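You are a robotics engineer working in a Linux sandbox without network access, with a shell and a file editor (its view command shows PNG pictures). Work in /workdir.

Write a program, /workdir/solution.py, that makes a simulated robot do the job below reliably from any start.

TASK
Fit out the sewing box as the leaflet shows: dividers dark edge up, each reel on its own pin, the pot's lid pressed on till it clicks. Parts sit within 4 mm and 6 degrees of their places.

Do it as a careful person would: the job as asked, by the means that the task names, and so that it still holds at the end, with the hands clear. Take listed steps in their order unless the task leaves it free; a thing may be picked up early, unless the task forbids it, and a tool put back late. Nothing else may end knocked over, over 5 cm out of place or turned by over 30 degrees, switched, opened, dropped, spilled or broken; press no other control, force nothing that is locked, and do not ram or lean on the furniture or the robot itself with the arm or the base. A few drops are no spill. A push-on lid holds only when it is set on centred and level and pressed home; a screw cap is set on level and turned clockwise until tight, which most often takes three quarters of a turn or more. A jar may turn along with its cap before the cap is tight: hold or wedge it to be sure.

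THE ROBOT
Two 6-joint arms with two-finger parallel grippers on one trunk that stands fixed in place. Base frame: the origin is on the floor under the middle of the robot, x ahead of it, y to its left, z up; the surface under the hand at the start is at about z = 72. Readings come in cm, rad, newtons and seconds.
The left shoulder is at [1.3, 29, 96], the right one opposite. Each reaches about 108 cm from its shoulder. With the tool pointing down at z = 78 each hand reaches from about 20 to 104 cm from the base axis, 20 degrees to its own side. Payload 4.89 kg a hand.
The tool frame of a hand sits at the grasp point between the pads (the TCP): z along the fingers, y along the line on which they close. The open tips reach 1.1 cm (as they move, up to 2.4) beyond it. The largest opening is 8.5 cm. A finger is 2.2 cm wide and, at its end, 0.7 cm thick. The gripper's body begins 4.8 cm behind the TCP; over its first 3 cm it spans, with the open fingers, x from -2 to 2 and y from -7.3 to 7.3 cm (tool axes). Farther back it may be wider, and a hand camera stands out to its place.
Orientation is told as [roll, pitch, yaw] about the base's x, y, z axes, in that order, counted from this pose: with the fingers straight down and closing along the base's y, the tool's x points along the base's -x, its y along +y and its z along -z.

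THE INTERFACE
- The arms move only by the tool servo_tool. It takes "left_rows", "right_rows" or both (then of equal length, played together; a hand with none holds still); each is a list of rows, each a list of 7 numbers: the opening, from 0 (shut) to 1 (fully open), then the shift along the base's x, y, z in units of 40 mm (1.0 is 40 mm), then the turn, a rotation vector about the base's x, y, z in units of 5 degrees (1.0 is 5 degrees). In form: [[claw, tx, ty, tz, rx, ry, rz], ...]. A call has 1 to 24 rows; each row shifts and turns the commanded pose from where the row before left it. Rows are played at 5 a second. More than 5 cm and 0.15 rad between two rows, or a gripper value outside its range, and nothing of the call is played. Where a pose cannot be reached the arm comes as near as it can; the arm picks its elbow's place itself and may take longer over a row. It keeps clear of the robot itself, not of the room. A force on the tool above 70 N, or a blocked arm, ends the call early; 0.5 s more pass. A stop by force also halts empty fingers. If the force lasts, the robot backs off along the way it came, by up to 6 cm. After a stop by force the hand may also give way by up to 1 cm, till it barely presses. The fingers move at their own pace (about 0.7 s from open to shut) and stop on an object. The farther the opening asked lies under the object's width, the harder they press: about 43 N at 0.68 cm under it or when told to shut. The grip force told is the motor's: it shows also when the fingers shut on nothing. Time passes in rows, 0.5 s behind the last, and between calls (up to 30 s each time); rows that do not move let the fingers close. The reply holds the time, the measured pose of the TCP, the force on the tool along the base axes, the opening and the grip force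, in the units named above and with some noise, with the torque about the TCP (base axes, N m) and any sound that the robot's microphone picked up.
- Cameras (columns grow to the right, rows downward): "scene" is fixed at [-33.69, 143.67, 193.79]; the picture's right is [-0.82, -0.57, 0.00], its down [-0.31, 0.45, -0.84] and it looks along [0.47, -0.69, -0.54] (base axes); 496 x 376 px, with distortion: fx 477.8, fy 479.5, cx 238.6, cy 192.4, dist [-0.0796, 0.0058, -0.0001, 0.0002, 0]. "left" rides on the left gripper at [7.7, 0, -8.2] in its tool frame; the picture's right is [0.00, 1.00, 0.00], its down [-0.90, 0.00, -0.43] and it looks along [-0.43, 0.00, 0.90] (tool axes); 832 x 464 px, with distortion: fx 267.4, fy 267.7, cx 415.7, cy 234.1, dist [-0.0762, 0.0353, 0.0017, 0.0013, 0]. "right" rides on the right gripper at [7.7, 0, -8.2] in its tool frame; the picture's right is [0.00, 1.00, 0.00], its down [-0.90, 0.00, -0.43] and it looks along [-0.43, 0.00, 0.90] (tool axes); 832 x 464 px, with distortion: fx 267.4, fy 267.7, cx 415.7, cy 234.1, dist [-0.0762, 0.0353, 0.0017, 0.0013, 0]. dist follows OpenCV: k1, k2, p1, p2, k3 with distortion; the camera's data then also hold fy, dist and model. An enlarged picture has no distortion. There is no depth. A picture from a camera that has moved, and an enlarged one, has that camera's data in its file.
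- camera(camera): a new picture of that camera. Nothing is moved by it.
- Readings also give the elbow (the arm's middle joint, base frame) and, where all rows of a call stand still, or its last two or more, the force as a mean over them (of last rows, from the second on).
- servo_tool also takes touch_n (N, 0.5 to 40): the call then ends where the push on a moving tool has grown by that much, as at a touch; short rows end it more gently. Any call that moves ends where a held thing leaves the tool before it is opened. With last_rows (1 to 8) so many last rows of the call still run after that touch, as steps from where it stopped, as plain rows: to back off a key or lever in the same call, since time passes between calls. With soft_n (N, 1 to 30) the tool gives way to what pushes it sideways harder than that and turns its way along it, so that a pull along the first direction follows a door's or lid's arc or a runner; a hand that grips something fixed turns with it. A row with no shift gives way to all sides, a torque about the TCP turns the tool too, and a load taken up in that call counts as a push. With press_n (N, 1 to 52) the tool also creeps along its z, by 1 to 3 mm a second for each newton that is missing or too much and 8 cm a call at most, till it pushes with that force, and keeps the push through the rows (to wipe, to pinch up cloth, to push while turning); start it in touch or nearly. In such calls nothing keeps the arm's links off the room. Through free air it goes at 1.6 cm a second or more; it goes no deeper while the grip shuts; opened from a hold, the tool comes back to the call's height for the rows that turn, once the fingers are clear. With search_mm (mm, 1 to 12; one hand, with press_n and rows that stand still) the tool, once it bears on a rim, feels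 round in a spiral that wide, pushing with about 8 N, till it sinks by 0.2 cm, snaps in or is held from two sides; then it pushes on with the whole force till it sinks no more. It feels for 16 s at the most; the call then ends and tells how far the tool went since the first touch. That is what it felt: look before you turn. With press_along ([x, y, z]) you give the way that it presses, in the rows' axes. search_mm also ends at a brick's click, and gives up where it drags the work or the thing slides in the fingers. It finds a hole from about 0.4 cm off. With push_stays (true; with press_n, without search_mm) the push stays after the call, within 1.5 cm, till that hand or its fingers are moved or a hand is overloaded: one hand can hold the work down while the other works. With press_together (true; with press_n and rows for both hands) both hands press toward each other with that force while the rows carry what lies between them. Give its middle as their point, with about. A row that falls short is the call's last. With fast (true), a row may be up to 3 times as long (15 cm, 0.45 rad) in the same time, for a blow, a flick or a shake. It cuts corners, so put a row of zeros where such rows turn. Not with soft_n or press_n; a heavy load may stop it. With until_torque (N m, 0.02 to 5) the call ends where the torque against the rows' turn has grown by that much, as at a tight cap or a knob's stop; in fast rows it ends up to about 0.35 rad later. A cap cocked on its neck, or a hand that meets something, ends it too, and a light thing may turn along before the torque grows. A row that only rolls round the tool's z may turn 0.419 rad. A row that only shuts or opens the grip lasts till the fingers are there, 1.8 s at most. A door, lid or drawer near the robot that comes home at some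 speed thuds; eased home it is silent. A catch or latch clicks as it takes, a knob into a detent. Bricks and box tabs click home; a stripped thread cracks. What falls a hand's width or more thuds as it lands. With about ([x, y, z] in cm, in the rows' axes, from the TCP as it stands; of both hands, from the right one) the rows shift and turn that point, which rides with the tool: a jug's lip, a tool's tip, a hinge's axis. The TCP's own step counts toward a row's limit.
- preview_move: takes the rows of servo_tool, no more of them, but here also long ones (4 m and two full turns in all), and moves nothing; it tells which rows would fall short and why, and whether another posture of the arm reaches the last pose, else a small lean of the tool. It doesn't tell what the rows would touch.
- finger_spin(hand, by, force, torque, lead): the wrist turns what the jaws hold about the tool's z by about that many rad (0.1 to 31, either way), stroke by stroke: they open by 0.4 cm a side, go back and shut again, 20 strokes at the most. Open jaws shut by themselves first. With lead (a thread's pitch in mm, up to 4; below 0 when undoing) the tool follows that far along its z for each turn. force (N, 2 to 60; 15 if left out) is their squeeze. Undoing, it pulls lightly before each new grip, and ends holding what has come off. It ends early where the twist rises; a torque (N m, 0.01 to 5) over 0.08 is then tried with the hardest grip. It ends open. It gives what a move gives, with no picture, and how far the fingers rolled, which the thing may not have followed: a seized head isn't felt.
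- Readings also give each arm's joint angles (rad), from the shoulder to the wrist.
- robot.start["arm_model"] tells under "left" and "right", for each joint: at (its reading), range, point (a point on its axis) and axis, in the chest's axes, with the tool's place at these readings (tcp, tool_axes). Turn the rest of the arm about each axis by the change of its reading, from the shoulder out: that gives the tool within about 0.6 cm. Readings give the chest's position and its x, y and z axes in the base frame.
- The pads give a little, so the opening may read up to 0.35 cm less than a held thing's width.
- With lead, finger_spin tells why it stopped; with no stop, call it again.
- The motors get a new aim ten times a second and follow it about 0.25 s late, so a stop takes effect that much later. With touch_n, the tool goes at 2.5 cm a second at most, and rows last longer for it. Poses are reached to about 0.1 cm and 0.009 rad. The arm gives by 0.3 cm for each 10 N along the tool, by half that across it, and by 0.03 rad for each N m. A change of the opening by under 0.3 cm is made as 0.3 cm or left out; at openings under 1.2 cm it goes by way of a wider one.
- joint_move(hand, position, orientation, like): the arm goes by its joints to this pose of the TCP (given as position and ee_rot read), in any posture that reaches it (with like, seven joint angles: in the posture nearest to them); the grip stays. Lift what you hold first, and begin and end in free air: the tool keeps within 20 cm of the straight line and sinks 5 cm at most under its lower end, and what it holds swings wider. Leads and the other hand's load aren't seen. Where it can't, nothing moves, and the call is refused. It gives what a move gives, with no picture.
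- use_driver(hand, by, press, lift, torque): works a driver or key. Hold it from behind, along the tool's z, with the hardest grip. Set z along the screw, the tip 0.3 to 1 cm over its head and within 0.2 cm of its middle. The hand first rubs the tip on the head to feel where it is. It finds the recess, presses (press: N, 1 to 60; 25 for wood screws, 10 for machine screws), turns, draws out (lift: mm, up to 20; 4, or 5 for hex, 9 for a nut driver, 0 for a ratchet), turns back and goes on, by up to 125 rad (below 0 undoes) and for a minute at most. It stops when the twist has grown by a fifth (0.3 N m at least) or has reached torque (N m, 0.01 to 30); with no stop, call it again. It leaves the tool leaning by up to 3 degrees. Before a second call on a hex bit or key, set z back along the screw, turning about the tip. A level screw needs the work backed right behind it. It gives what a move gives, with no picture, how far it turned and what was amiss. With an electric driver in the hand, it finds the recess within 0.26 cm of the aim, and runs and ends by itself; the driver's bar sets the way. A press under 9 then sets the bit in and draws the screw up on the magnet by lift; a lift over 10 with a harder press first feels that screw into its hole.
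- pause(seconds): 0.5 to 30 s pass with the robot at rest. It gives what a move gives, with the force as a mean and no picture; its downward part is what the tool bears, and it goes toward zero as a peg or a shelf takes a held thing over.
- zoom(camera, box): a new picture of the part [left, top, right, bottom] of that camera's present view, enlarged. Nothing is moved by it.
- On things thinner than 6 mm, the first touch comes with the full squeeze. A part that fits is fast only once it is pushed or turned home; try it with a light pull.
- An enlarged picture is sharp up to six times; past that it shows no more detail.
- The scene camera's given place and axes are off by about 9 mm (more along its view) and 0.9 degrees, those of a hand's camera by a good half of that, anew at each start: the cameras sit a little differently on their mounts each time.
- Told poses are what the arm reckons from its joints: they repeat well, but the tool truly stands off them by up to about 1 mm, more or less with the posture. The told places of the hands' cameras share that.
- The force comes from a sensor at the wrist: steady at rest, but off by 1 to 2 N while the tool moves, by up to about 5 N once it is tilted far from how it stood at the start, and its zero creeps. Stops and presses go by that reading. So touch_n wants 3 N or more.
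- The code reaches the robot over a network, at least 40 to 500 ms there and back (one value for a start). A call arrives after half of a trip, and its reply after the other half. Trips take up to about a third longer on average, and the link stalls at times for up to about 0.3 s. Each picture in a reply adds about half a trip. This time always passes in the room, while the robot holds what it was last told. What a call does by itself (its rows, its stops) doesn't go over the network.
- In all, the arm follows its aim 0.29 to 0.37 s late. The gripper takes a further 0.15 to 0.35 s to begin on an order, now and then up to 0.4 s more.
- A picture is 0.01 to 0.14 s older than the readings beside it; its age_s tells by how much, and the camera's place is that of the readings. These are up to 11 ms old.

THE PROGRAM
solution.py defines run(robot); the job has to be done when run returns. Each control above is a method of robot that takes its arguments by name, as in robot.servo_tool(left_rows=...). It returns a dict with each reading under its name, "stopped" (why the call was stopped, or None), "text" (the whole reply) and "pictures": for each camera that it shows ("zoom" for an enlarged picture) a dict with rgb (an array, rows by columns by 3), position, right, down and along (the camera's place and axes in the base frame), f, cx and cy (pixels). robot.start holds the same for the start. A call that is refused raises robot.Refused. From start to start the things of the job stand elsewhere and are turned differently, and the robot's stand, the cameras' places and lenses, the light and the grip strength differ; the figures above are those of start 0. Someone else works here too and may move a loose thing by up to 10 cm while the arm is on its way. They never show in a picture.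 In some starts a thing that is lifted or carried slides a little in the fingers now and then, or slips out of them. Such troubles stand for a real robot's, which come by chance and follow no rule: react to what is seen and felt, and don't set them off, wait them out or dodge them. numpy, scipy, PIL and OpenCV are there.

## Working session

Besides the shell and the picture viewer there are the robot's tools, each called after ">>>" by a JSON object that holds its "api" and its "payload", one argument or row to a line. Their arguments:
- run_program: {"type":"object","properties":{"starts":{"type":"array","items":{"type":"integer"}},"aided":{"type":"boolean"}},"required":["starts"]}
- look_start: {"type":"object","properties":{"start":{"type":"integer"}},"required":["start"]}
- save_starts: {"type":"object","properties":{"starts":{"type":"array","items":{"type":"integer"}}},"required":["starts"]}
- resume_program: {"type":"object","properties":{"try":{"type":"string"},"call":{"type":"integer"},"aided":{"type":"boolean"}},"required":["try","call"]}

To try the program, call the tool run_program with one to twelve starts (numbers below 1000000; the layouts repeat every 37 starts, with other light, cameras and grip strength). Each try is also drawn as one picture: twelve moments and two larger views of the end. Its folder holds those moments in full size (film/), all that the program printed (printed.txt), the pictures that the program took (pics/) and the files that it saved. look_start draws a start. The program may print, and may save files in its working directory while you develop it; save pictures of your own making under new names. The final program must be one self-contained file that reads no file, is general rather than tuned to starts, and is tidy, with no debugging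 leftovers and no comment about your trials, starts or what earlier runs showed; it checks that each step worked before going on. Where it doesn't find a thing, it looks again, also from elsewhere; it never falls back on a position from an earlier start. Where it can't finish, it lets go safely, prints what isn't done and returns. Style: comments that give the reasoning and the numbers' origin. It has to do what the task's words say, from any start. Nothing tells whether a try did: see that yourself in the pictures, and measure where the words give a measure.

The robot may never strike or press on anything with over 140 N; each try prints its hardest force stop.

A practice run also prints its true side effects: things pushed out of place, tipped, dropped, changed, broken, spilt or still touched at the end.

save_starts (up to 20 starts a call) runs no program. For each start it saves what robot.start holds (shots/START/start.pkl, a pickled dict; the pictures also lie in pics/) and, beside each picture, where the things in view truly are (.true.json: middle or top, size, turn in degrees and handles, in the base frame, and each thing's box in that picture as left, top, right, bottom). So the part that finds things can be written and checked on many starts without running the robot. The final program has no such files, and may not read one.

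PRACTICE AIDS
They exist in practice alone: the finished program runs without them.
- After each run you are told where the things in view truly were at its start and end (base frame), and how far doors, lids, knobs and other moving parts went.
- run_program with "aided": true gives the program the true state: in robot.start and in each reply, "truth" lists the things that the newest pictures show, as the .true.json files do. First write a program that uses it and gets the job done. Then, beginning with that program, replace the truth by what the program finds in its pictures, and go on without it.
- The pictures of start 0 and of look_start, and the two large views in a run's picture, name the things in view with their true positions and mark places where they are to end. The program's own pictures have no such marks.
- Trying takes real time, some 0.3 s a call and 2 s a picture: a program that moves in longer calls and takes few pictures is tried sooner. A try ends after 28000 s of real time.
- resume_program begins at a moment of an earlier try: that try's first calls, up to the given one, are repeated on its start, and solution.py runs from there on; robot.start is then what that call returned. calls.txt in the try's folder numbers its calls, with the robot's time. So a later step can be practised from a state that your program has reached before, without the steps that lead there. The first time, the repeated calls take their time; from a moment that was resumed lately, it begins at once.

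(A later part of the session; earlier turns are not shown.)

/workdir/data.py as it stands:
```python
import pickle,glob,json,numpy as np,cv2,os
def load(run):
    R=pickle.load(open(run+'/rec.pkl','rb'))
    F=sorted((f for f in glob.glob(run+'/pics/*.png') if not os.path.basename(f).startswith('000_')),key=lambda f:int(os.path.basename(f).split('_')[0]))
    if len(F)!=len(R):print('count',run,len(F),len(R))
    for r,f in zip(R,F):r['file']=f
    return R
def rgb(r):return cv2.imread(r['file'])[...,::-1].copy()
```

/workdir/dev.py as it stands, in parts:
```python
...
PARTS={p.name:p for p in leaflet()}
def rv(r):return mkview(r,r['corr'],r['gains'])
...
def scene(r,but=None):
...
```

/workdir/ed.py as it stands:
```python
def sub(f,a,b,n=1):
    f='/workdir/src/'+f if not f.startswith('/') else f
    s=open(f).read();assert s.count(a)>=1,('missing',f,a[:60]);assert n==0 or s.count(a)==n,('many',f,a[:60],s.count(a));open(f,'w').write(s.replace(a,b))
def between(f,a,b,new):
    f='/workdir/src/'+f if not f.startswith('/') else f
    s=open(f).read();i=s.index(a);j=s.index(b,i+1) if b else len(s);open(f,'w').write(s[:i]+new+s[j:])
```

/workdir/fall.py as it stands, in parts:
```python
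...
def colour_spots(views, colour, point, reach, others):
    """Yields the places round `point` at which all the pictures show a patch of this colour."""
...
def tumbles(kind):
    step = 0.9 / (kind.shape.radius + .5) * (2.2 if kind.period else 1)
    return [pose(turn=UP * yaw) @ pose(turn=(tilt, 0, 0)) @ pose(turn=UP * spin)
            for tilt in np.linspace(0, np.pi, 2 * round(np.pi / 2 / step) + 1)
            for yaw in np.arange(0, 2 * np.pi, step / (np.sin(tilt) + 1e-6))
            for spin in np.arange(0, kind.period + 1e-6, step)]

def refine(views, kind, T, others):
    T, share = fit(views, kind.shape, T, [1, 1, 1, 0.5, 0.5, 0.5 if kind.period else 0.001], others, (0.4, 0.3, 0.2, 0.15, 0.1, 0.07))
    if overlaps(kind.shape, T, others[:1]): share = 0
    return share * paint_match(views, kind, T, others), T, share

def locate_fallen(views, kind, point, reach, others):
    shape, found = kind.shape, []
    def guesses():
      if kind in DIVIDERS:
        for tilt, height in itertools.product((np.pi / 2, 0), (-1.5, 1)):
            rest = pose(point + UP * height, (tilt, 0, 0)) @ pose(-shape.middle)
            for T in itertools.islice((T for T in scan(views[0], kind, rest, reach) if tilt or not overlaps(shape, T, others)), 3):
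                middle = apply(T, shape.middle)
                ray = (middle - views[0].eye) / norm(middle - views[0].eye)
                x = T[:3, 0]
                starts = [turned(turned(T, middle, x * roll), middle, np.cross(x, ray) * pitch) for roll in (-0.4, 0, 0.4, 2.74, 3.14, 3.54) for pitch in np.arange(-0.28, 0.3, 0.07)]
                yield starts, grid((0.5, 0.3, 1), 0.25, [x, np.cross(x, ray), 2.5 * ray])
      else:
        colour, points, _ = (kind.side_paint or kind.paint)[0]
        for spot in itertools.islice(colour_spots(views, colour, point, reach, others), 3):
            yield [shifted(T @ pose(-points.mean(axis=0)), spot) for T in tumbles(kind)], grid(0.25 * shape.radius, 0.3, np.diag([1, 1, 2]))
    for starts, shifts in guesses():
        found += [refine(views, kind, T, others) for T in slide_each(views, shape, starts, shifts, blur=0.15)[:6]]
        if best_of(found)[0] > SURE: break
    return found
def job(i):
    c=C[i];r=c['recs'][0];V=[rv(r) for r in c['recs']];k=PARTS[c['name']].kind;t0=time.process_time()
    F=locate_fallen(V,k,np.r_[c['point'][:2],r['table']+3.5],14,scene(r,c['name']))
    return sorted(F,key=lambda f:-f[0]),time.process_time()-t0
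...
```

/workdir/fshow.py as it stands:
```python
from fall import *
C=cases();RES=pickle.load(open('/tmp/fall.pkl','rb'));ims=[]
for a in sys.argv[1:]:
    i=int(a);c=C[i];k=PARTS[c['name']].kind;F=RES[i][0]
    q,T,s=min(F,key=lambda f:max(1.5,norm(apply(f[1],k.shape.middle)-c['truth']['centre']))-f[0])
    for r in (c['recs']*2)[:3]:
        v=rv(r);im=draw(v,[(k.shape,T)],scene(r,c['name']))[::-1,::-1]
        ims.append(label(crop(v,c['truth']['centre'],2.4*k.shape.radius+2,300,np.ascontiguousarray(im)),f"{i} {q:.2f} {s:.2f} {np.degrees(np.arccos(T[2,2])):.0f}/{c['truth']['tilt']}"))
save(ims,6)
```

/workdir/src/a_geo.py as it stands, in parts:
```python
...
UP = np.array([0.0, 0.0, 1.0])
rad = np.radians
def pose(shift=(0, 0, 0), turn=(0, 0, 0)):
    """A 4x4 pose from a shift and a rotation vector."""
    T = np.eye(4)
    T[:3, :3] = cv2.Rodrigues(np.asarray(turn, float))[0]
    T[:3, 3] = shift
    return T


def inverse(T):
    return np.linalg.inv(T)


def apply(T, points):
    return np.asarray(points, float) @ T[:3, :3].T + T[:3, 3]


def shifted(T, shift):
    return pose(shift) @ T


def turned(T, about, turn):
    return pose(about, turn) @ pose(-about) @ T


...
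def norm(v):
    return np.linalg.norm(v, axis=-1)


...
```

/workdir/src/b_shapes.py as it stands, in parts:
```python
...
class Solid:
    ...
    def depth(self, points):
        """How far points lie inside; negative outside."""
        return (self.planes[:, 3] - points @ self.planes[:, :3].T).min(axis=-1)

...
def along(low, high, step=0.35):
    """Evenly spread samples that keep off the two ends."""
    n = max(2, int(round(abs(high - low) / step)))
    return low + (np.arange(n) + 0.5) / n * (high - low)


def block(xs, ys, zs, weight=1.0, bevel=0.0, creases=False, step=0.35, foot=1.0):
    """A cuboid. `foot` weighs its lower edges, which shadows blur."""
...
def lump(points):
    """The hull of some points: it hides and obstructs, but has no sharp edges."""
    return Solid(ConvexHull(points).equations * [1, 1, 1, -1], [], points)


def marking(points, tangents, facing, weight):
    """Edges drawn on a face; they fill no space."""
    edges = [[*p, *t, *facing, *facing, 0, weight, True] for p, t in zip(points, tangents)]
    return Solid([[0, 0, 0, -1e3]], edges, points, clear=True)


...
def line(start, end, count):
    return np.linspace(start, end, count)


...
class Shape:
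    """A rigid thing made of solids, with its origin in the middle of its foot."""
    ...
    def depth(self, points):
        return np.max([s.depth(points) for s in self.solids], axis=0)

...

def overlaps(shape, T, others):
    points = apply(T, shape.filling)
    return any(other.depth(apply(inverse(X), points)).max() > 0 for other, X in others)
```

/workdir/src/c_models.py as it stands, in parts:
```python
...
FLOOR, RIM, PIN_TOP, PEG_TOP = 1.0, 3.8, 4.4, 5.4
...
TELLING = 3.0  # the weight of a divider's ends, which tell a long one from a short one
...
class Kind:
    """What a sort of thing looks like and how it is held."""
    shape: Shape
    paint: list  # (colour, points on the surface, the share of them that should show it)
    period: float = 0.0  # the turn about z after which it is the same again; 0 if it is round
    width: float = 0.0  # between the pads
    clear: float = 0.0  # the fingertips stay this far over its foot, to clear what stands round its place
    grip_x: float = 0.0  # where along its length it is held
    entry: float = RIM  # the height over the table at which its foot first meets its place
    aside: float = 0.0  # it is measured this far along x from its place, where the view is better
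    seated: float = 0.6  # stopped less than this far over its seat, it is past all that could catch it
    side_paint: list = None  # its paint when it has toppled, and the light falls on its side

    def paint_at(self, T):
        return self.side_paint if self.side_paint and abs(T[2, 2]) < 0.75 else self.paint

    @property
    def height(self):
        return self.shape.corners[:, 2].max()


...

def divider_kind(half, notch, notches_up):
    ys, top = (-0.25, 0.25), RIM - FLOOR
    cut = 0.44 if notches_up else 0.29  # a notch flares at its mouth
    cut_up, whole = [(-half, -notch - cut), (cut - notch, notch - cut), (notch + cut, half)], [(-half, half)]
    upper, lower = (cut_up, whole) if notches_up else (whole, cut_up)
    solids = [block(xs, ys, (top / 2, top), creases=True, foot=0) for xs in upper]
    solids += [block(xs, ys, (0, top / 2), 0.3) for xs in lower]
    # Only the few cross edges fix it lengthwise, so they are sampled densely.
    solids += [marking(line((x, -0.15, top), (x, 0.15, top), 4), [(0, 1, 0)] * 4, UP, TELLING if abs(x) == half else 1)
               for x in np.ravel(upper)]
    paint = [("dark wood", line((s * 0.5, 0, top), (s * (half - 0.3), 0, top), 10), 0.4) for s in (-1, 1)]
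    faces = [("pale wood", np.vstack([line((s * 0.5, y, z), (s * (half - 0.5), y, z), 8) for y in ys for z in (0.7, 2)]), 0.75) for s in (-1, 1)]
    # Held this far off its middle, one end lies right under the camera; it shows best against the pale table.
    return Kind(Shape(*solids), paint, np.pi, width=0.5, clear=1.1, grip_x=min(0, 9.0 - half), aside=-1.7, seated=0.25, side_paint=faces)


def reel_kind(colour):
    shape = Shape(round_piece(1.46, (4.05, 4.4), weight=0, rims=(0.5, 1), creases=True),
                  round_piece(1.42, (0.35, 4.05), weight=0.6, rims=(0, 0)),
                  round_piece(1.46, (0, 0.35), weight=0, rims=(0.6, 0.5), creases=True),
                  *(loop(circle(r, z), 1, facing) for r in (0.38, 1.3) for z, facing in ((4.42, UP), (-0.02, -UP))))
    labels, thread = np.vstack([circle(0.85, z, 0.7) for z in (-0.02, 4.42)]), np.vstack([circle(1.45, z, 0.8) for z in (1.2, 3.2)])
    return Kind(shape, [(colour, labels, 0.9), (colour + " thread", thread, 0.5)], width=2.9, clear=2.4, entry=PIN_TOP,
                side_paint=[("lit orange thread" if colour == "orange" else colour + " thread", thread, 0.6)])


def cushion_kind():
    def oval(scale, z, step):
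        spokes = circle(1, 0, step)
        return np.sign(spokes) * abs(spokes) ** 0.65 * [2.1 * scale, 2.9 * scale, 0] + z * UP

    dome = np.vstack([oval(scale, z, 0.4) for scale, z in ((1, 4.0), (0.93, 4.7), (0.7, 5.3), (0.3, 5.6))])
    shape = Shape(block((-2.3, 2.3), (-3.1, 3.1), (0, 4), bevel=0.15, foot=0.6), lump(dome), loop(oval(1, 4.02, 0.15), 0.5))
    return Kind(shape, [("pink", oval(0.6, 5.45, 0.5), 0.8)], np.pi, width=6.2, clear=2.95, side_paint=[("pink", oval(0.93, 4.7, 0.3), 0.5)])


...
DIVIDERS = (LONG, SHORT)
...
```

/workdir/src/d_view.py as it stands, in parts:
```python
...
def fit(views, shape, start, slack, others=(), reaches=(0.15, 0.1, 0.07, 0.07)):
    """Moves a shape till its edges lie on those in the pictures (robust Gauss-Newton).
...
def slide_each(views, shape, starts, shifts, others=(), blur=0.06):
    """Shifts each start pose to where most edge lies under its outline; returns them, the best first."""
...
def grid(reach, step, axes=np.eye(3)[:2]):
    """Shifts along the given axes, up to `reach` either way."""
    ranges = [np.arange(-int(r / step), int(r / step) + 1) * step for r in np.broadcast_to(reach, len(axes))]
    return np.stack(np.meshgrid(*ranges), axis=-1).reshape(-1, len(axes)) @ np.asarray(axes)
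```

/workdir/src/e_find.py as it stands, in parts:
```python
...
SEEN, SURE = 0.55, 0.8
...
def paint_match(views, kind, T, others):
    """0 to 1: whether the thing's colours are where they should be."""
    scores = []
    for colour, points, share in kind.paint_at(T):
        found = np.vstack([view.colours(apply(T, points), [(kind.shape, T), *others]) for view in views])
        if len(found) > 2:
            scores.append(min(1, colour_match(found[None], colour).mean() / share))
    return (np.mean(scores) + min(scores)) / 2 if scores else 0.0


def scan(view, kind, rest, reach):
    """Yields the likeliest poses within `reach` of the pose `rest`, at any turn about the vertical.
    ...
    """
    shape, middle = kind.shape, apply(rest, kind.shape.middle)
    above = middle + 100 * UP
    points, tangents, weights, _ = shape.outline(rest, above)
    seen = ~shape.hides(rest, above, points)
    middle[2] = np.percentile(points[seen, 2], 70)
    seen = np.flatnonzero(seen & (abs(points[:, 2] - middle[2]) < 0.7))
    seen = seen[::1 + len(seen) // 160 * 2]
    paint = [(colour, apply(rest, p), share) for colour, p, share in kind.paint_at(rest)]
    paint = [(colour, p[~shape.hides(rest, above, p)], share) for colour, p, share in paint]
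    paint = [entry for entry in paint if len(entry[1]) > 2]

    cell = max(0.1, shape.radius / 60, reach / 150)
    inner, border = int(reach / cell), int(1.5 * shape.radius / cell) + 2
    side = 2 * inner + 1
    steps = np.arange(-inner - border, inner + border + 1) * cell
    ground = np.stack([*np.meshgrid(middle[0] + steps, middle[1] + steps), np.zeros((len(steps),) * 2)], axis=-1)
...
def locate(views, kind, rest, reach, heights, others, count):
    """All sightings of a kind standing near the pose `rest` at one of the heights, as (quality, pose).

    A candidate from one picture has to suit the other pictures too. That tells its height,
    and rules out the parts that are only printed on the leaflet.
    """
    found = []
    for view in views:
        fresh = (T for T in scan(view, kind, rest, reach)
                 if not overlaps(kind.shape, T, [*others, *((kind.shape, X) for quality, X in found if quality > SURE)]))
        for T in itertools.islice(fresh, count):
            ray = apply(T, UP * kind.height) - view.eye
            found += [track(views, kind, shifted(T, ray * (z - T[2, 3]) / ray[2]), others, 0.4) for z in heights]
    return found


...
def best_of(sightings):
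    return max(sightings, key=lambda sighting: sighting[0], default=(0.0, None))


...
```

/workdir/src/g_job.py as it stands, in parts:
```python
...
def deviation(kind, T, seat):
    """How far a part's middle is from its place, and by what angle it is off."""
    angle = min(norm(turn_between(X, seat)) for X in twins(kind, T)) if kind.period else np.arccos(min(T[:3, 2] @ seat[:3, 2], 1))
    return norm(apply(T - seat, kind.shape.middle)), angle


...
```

View /workdir/pics/a.png

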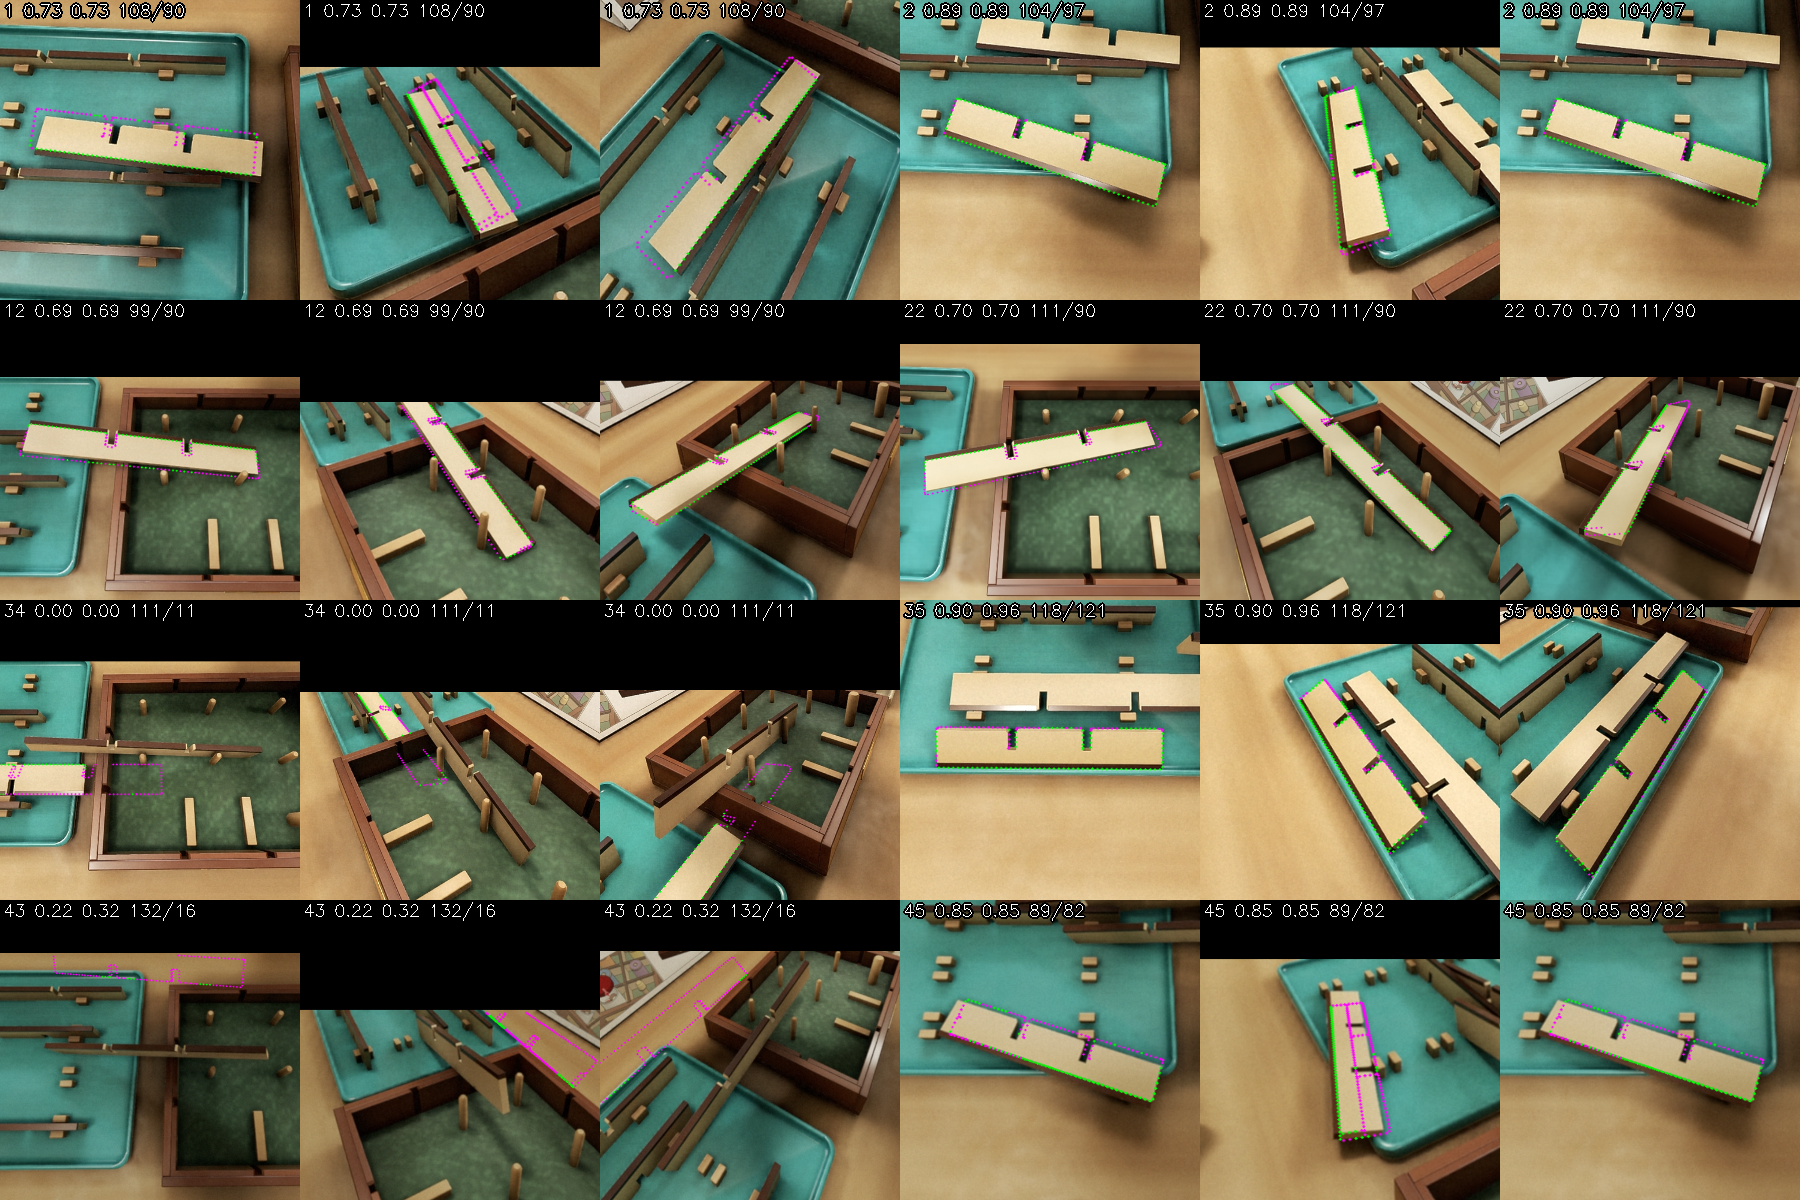

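```bash
cd /workdir && python - <<'E'
from ed import *
between('c_models.py','    side_paint: list = None','    @property','''    toppled: "Kind" = None  # what it looks like when it lies, and the light falls on its side

    def look_at(self, T):
        return self.toppled if self.toppled and abs(T[2, 2]) < 0.75 else self

''')
between('c_models.py','def divider_kind','def reel_kind','''def divider_kind(half, notch, notches_up):
    def spans(cut):
        """The stretches of wood in its upper and in its lower half."""
        cut_up, whole = [(-half, -notch - cut), (cut - notch, notch - cut), (notch + cut, half)], [(-half, half)]
        return (cut_up, whole) if notches_up else (whole, cut_up)

    ys, top, pale = (-0.25, 0.25), RIM - FLOOR, 2.45
    upper, lower = spans(0.29)
    solids = [block(xs, ys, zs, 0.5, creases=True) for row, zs in ((upper, (top / 2, top)), (lower, (0, top / 2))) for xs in row]
    for y, facing in zip(ys, ((0, -1, 0), (0, 1, 0))):
        border = [(x, y, pale) for xs in upper for x in along(*xs)]
        solids += [marking(border, [(1, 0, 0)] * len(border), facing, 1)]
        solids += [marking(line((x, y, 0.3), (x, y, 2.2), 6), [UP] * 6, facing, TELLING) for x in (-half, half)]
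    faces = [np.vstack([line((s * 0.5, y, z), (s * (half - 0.5), y, z), 8) for y in ys for z in (0.5, 2)]) for s in (-1, 1)]
    toppled = Kind(Shape(*solids), [("pale wood", points, 0.75) for points in faces], np.pi)

    upper, lower = spans(0.44 if notches_up else 0.29)  # a notch flares at its mouth
    solids = [block(xs, ys, (top / 2, top), creases=True, foot=0) for xs in upper]
    solids += [block(xs, ys, (0, top / 2), 0.3) for xs in lower]
    # Only the few cross edges fix it lengthwise, so they are sampled densely.
    solids += [marking(line((x, -0.15, top), (x, 0.15, top), 4), [(0, 1, 0)] * 4, UP, TELLING if abs(x) == half else 1)
               for x in np.ravel(upper)]
    paint = [("dark wood", line((s * 0.5, 0, top), (s * (half - 0.3), 0, top), 10), 0.4) for s in (-1, 1)]
    # Held this far off its middle, one end lies right under the camera; it shows best against the pale table.
    return Kind(Shape(*solids), paint, np.pi, width=0.5, clear=1.1, grip_x=min(0, 9.0 - half), aside=-1.7, seated=0.25, toppled=toppled)


''')
sub('c_models.py','''    return Kind(shape, [(colour, labels, 0.9), (colour + " thread", thread, 0.5)], width=2.9, clear=2.4, entry=PIN_TOP,
                side_paint=[("lit orange thread" if colour == "orange" else colour + " thread", thread, 0.6)])''','''    toppled = Kind(shape, [("lit orange thread" if colour == "orange" else colour + " thread", thread, 0.6)])
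    return Kind(shape, [(colour, labels, 0.9), (colour + " thread", thread, 0.5)], width=2.9, clear=2.4, entry=PIN_TOP, toppled=toppled)''')
sub('c_models.py','''    return Kind(shape, [("pink", oval(0.6, 5.45, 0.5), 0.8)], np.pi, width=6.2, clear=2.95, side_paint=[("pink", oval(0.93, 4.7, 0.3), 0.5)])''','''    toppled = Kind(Shape(block((-2.3, 2.3), (-3.1, 3.1), (0, 4), bevel=0.15, creases=True), lump(dome)), [("pink", oval(0.93, 4.7, 0.3), 0.5)], np.pi)
    return Kind(shape, [("pink", oval(0.6, 5.45, 0.5), 0.8)], np.pi, width=6.2, clear=2.95, toppled=toppled)''')
sub('e_find.py','kind.paint_at(T)','kind.paint');sub('e_find.py','kind.paint_at(rest)','kind.paint')
between('b_shapes.py','def overlaps',None,'''def overlap(shape, T, others):
    """The greatest share of a shape that would lie inside another thing."""
    points = apply(T, shape.filling)
    return max(((other.depth(apply(inverse(X), points)) > 0).mean() for other, X in others), default=0)
''')
sub('e_find.py','overlaps(','overlap(',0);sub('g_job.py','overlaps(','overlap(',0)
f='/workdir/fall.py'
between(f,'def refine','def job','''def refine(views, kind, T, others):
    kind = kind.look_at(T)
    T, share = fit(views, kind.shape, T, [1, 1, 1, 0.5, 0.5, 0.5 if kind.period else 0.001], others, (0.5, 0.4, 0.3, 0.2, 0.15, 0.1, 0.07))
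    return share * paint_match(views, kind, T, others) * (overlap(kind.shape, T, others) < 0.03), T, share

def locate_fallen(views, kind, point, reach, others):
    found = []
    def guesses():
      if kind in DIVIDERS:
        for tilt, height in ((90, -1.5), (90, 0.5), (0, -1), (0, 1)):
            rest = pose(point + UP * height, (rad(tilt), 0, 0)) @ pose(-kind.shape.middle)
            look = kind.look_at(rest)
            for T in itertools.islice((T for T in scan(views[0], look, rest, reach) if overlap(look.shape, T, others) < 0.15), 2 if tilt else 4):
                middle = apply(T, look.shape.middle)
                ray = (middle - views[0].eye) / norm(middle - views[0].eye)
                x = T[:3, 0]
                starts = [turned(turned(T, middle, x * roll), middle, np.cross(x, ray) * pitch) for roll in (-0.4, 0, 0.4) for pitch in np.arange(-0.3, 0.31, 0.05)]
                yield look, starts, grid((0.8, 0.3, 1), 0.25, [x, np.cross(x, ray), 2.5 * ray])
      else:
        look = kind.toppled or kind
        colour, points, _ = look.paint[0]
        for spot in itertools.islice(colour_spots(views, colour, point, reach, others), 3):
            yield look, [shifted(T @ pose(-points.mean(axis=0)), spot) for T in tumbles(kind)], grid(0.25 * look.shape.radius, 0.3, np.diag([1, 1, 2]))
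    for look, starts, shifts in guesses():
        found += [refine(views, kind, T, others) for T in slide_each(views, look.shape, starts, shifts, blur=0.15)[:6]]
        if best_of(found)[0] > SURE: break
    return found
''')
E
export OMP_NUM_THREADS=1 OPENBLAS_NUM_THREADS=1; python fall.py 1 2 12 14 21 22 23 24 33 34 35 36 43 44 45 50; python fshow.py 1 2 12 22 34 21 43 45
```

```text
1 left shor q0.89 s0.89 e0.09 tilt 89/90 false 0.00 2s 
2 right sho q0.85 s0.85 e0.07 tilt 89/90 false 0.00 1s 
12 front lon q0.89 s0.89 e0.05 tilt 90/90 false 0.00 2s 
14 right sho q0.85 s0.85 e0.09 tilt 91/90 false 0.00 2s 
21 pincushio q0.78 s0.78 e0.04 tilt 75/77 false 0.30 42s 
22 back long q0.88 s0.88 e0.13 tilt 90/90 false 0.00 2s 
23 front lon q0.95 s0.95 e0.13 tilt 90/90 false 0.00 2s 
24 left shor q0.92 s0.92 e0.14 tilt 90/90 false 0.00 2s 
33 back long q0.92 s0.92 e0.13 tilt 99/99 false 0.00 2s 
34 front lon q0.87 s0.87 e0.10 tilt 11/11 false 0.47 8s 
35 left shor q0.88 s0.93 e0.14 tilt 121/121 false 0.00 2s 
36 right sho q0.83 s0.90 e0.10 tilt 122/121 false 0.00 2s 
43 back long q0.60 s0.60 e0.14 tilt 16/16 false 0.25 17s 
44 front lon q0.73 s0.73 e0.09 tilt 11/11 false 0.53 17s 
45 right sho q0.90 s0.90 e0.12 tilt 83/82 false 0.00 1s 
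50 pincushio q0.20 s0.36 e3.79 tilt 88/90 false 0.20 26s <<<
```

View /workdir/pics/a.png

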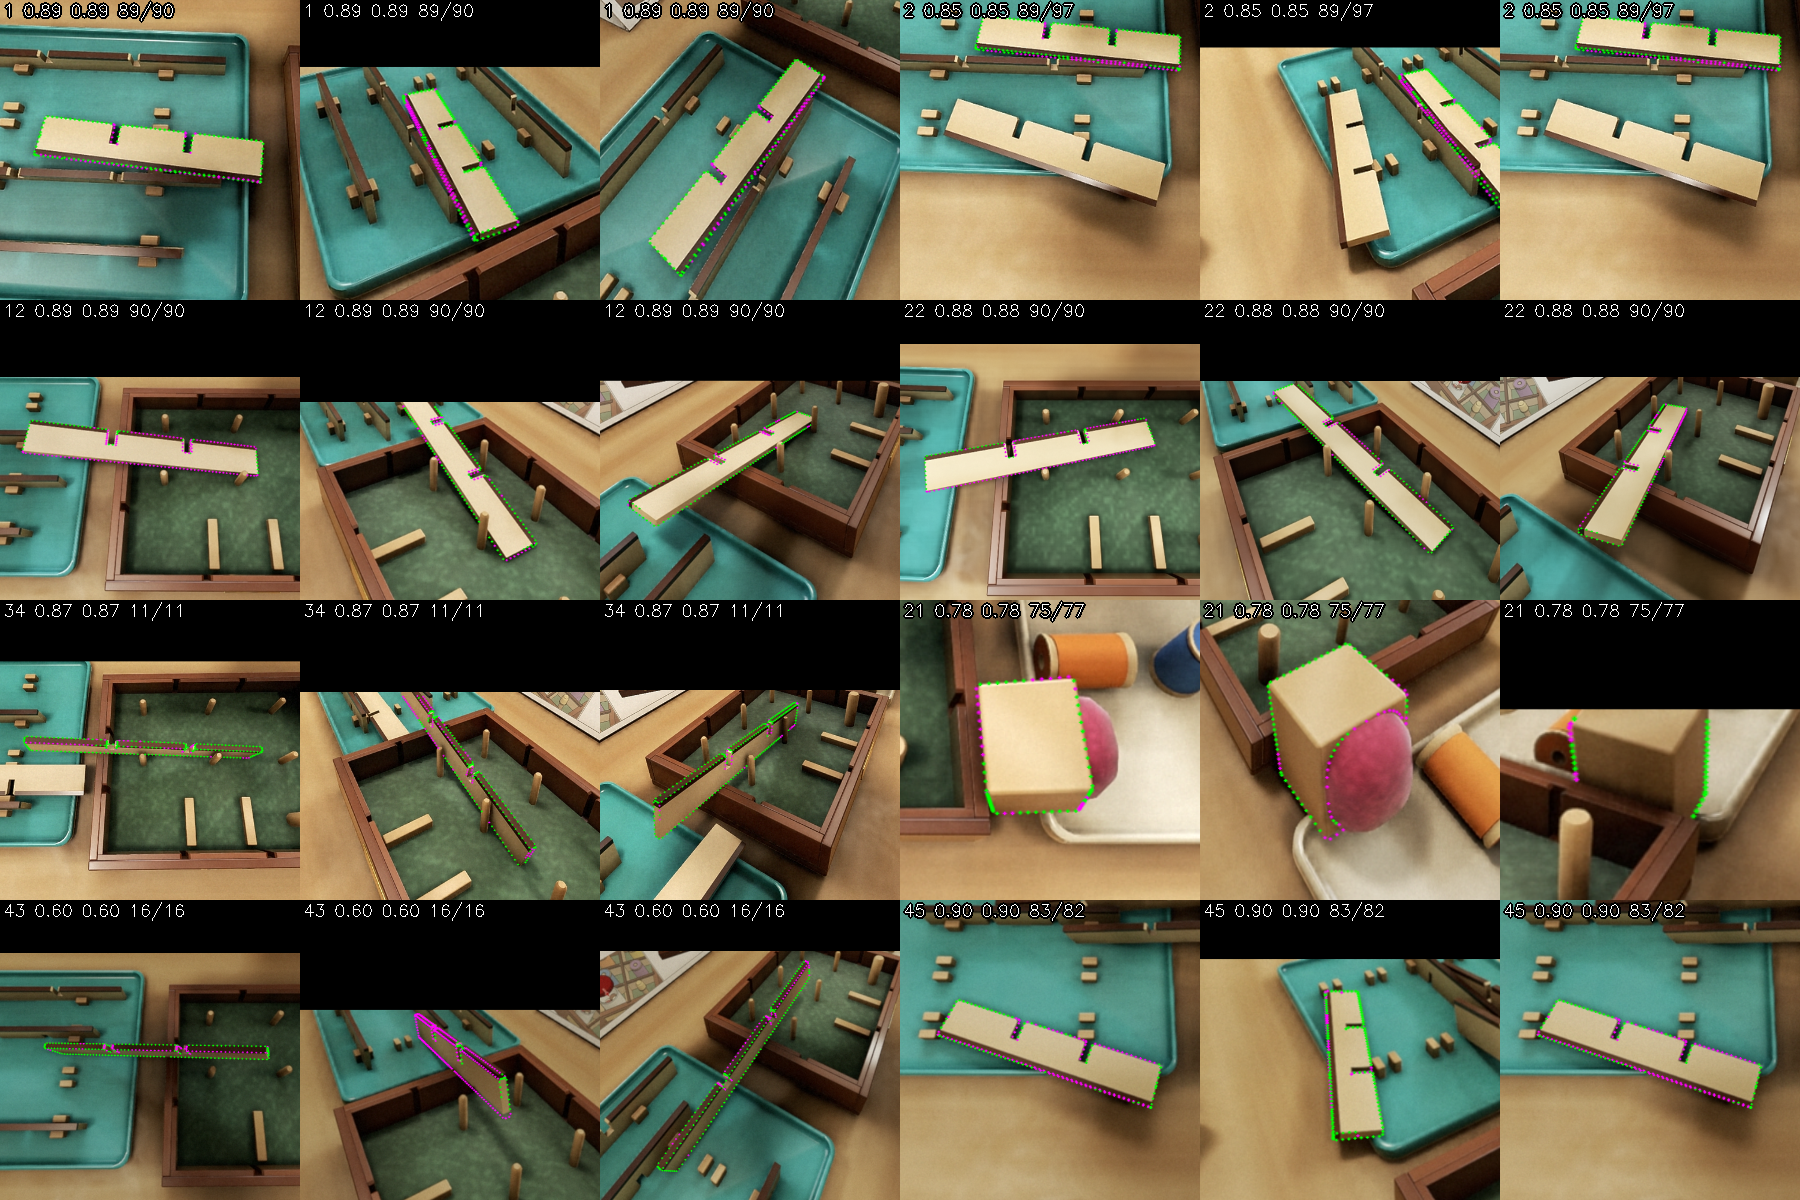

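```bash
cd /workdir && grep -h CHECK runs/01[0-3]*/printed.txt | head; python - <<'E'
from dev import *
S=pickle.load(open('shots/0/start.pkl','rb'))
m=S['arm_model']['left'];print(np.array(m['point']).round(1).tolist(),np.array(m['axis']).round(2).tolist(),m['tcp'],m['range'])
# final-view check of all parts
for run in sorted(glob.glob('runs/012_*')):
    R=load(run);r=R[-1]
    if r['tag']!='work':continue
    v=rv(r);out=[]
    for n,(seat,X,F) in r['parts'].items():
        if F is None:continue
        k=PARTS[n].kind;s=r['box']@seat
        T,share=fit([v],k.shape,s,[0.15,0.15,0.1,0.01,0.02,0.02],scene(r,n),(0.3,0.2,0.1,0.07));off,a=deviation(k,T,s)
        out.append('%.0f/%.0f/%.0f'%(share*100,off*100,100*paint_match([v],k,T,scene(r,n))))
    print(run[-2:],*out)
E
```

```text
[[6.0, 42.0, 0.0], [1.3, 29.0, 0.0], [1.3, 29.0, 0.0], [14.8, 38.1, 41.4], [50.1, 25.3, 30.1], [45.7, 13.4, 30.1], [55.1, 10.0, 20.1]] [[0.0, 0.0, -1.0], [0.34, 0.94, 0.0], [0.0, 0.0, 0.0], [0.34, 0.94, 0.0], [-0.34, -0.94, 0.0], [0.94, -0.34, -0.0], [0.0, 0.0, 1.0]] [55.14, 9.98, 5.93] [[-2.96706, 2.96706], [-1.65806, 1.95477], [0.0, 0.0], [0.03491, 2.86234], [-1.15192, 4.76475], [-2.96706, 2.96706], [-3.05433, 3.05433]]
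12 91/10/100 94/9/100 98/6/100 98/14/100 90/8/100 90/9/100 87/11/100 89/8/100 88/11/100 90/10/100 95/10/100 0/0/0 96/7/100 98/12/100
13
14 92/4/100 94/4/100 96/6/100 92/12/100 87/13/100 89/6/100 81/10/100 91/14/100 92/10/89 89/10/100 96/5/100 0/0/0 89/11/100 100/13/100
15 92/20/100 92/6/100 85/10/100 95/10/100 90/5/100 89/8/100 84/10/100 87/9/62 91/11/85 88/10/100 97/5/100
16 91/6/100 92/7/100 95/5/100 94/5/100 91/9/100 91/8/100 86/11/100 90/11/100 89/10/93 89/10/100 95/7/100 0/0/0 85/5/100 100/13/100
17 93/8/100 92/6/100 93/4/100 97/14/100 90/4/100 90/9/100 84/10/100 89/8/100 91/10/100 91/11/100 99/10/100 0/0/0 94/5/100 100/12/100
18 95/8/100 96/8/100 98/7/100 77/12/100
19 96/7/100 93/5/100 96/5/100 99/12/100 90/9/100 90/11/100 86/10/100 90/9/100 93/11/100 90/11/100 95/9/100 0/0/0 96/2/96 100/15/100
20 93/17/100 93/5/100 93/9/100 97/9/100 90/8/100 91/8/100 86/14/100 89/11/100 93/10/100 90/13/100 95/14/100 0/0/0 91/13/100 100/15/100
21 91/19/100 95/3/100 95/6/100 96/10/100 89/7/100 88/9/100 86/10/100 90/10/100 93/10/100 90/10/100 96/10/100 0/0/0 89/3/85 100/4/100
22 92/22/100 91/9/100 96/9/100 94/10/100 88/14/100 90/10/100 83/13/100 88/16/100 90/11/100 88/14/100 97/8/100 0/0/0 87/13/100 100/25/100
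23 89/19/100 89/5/100 97/6/100 97/12/100 88/13/100 89/8/100 84/10/100 87/14/75 92/9/49 89/14/100 95/9/100 0/0/0 91/8/100 100/12/100
```

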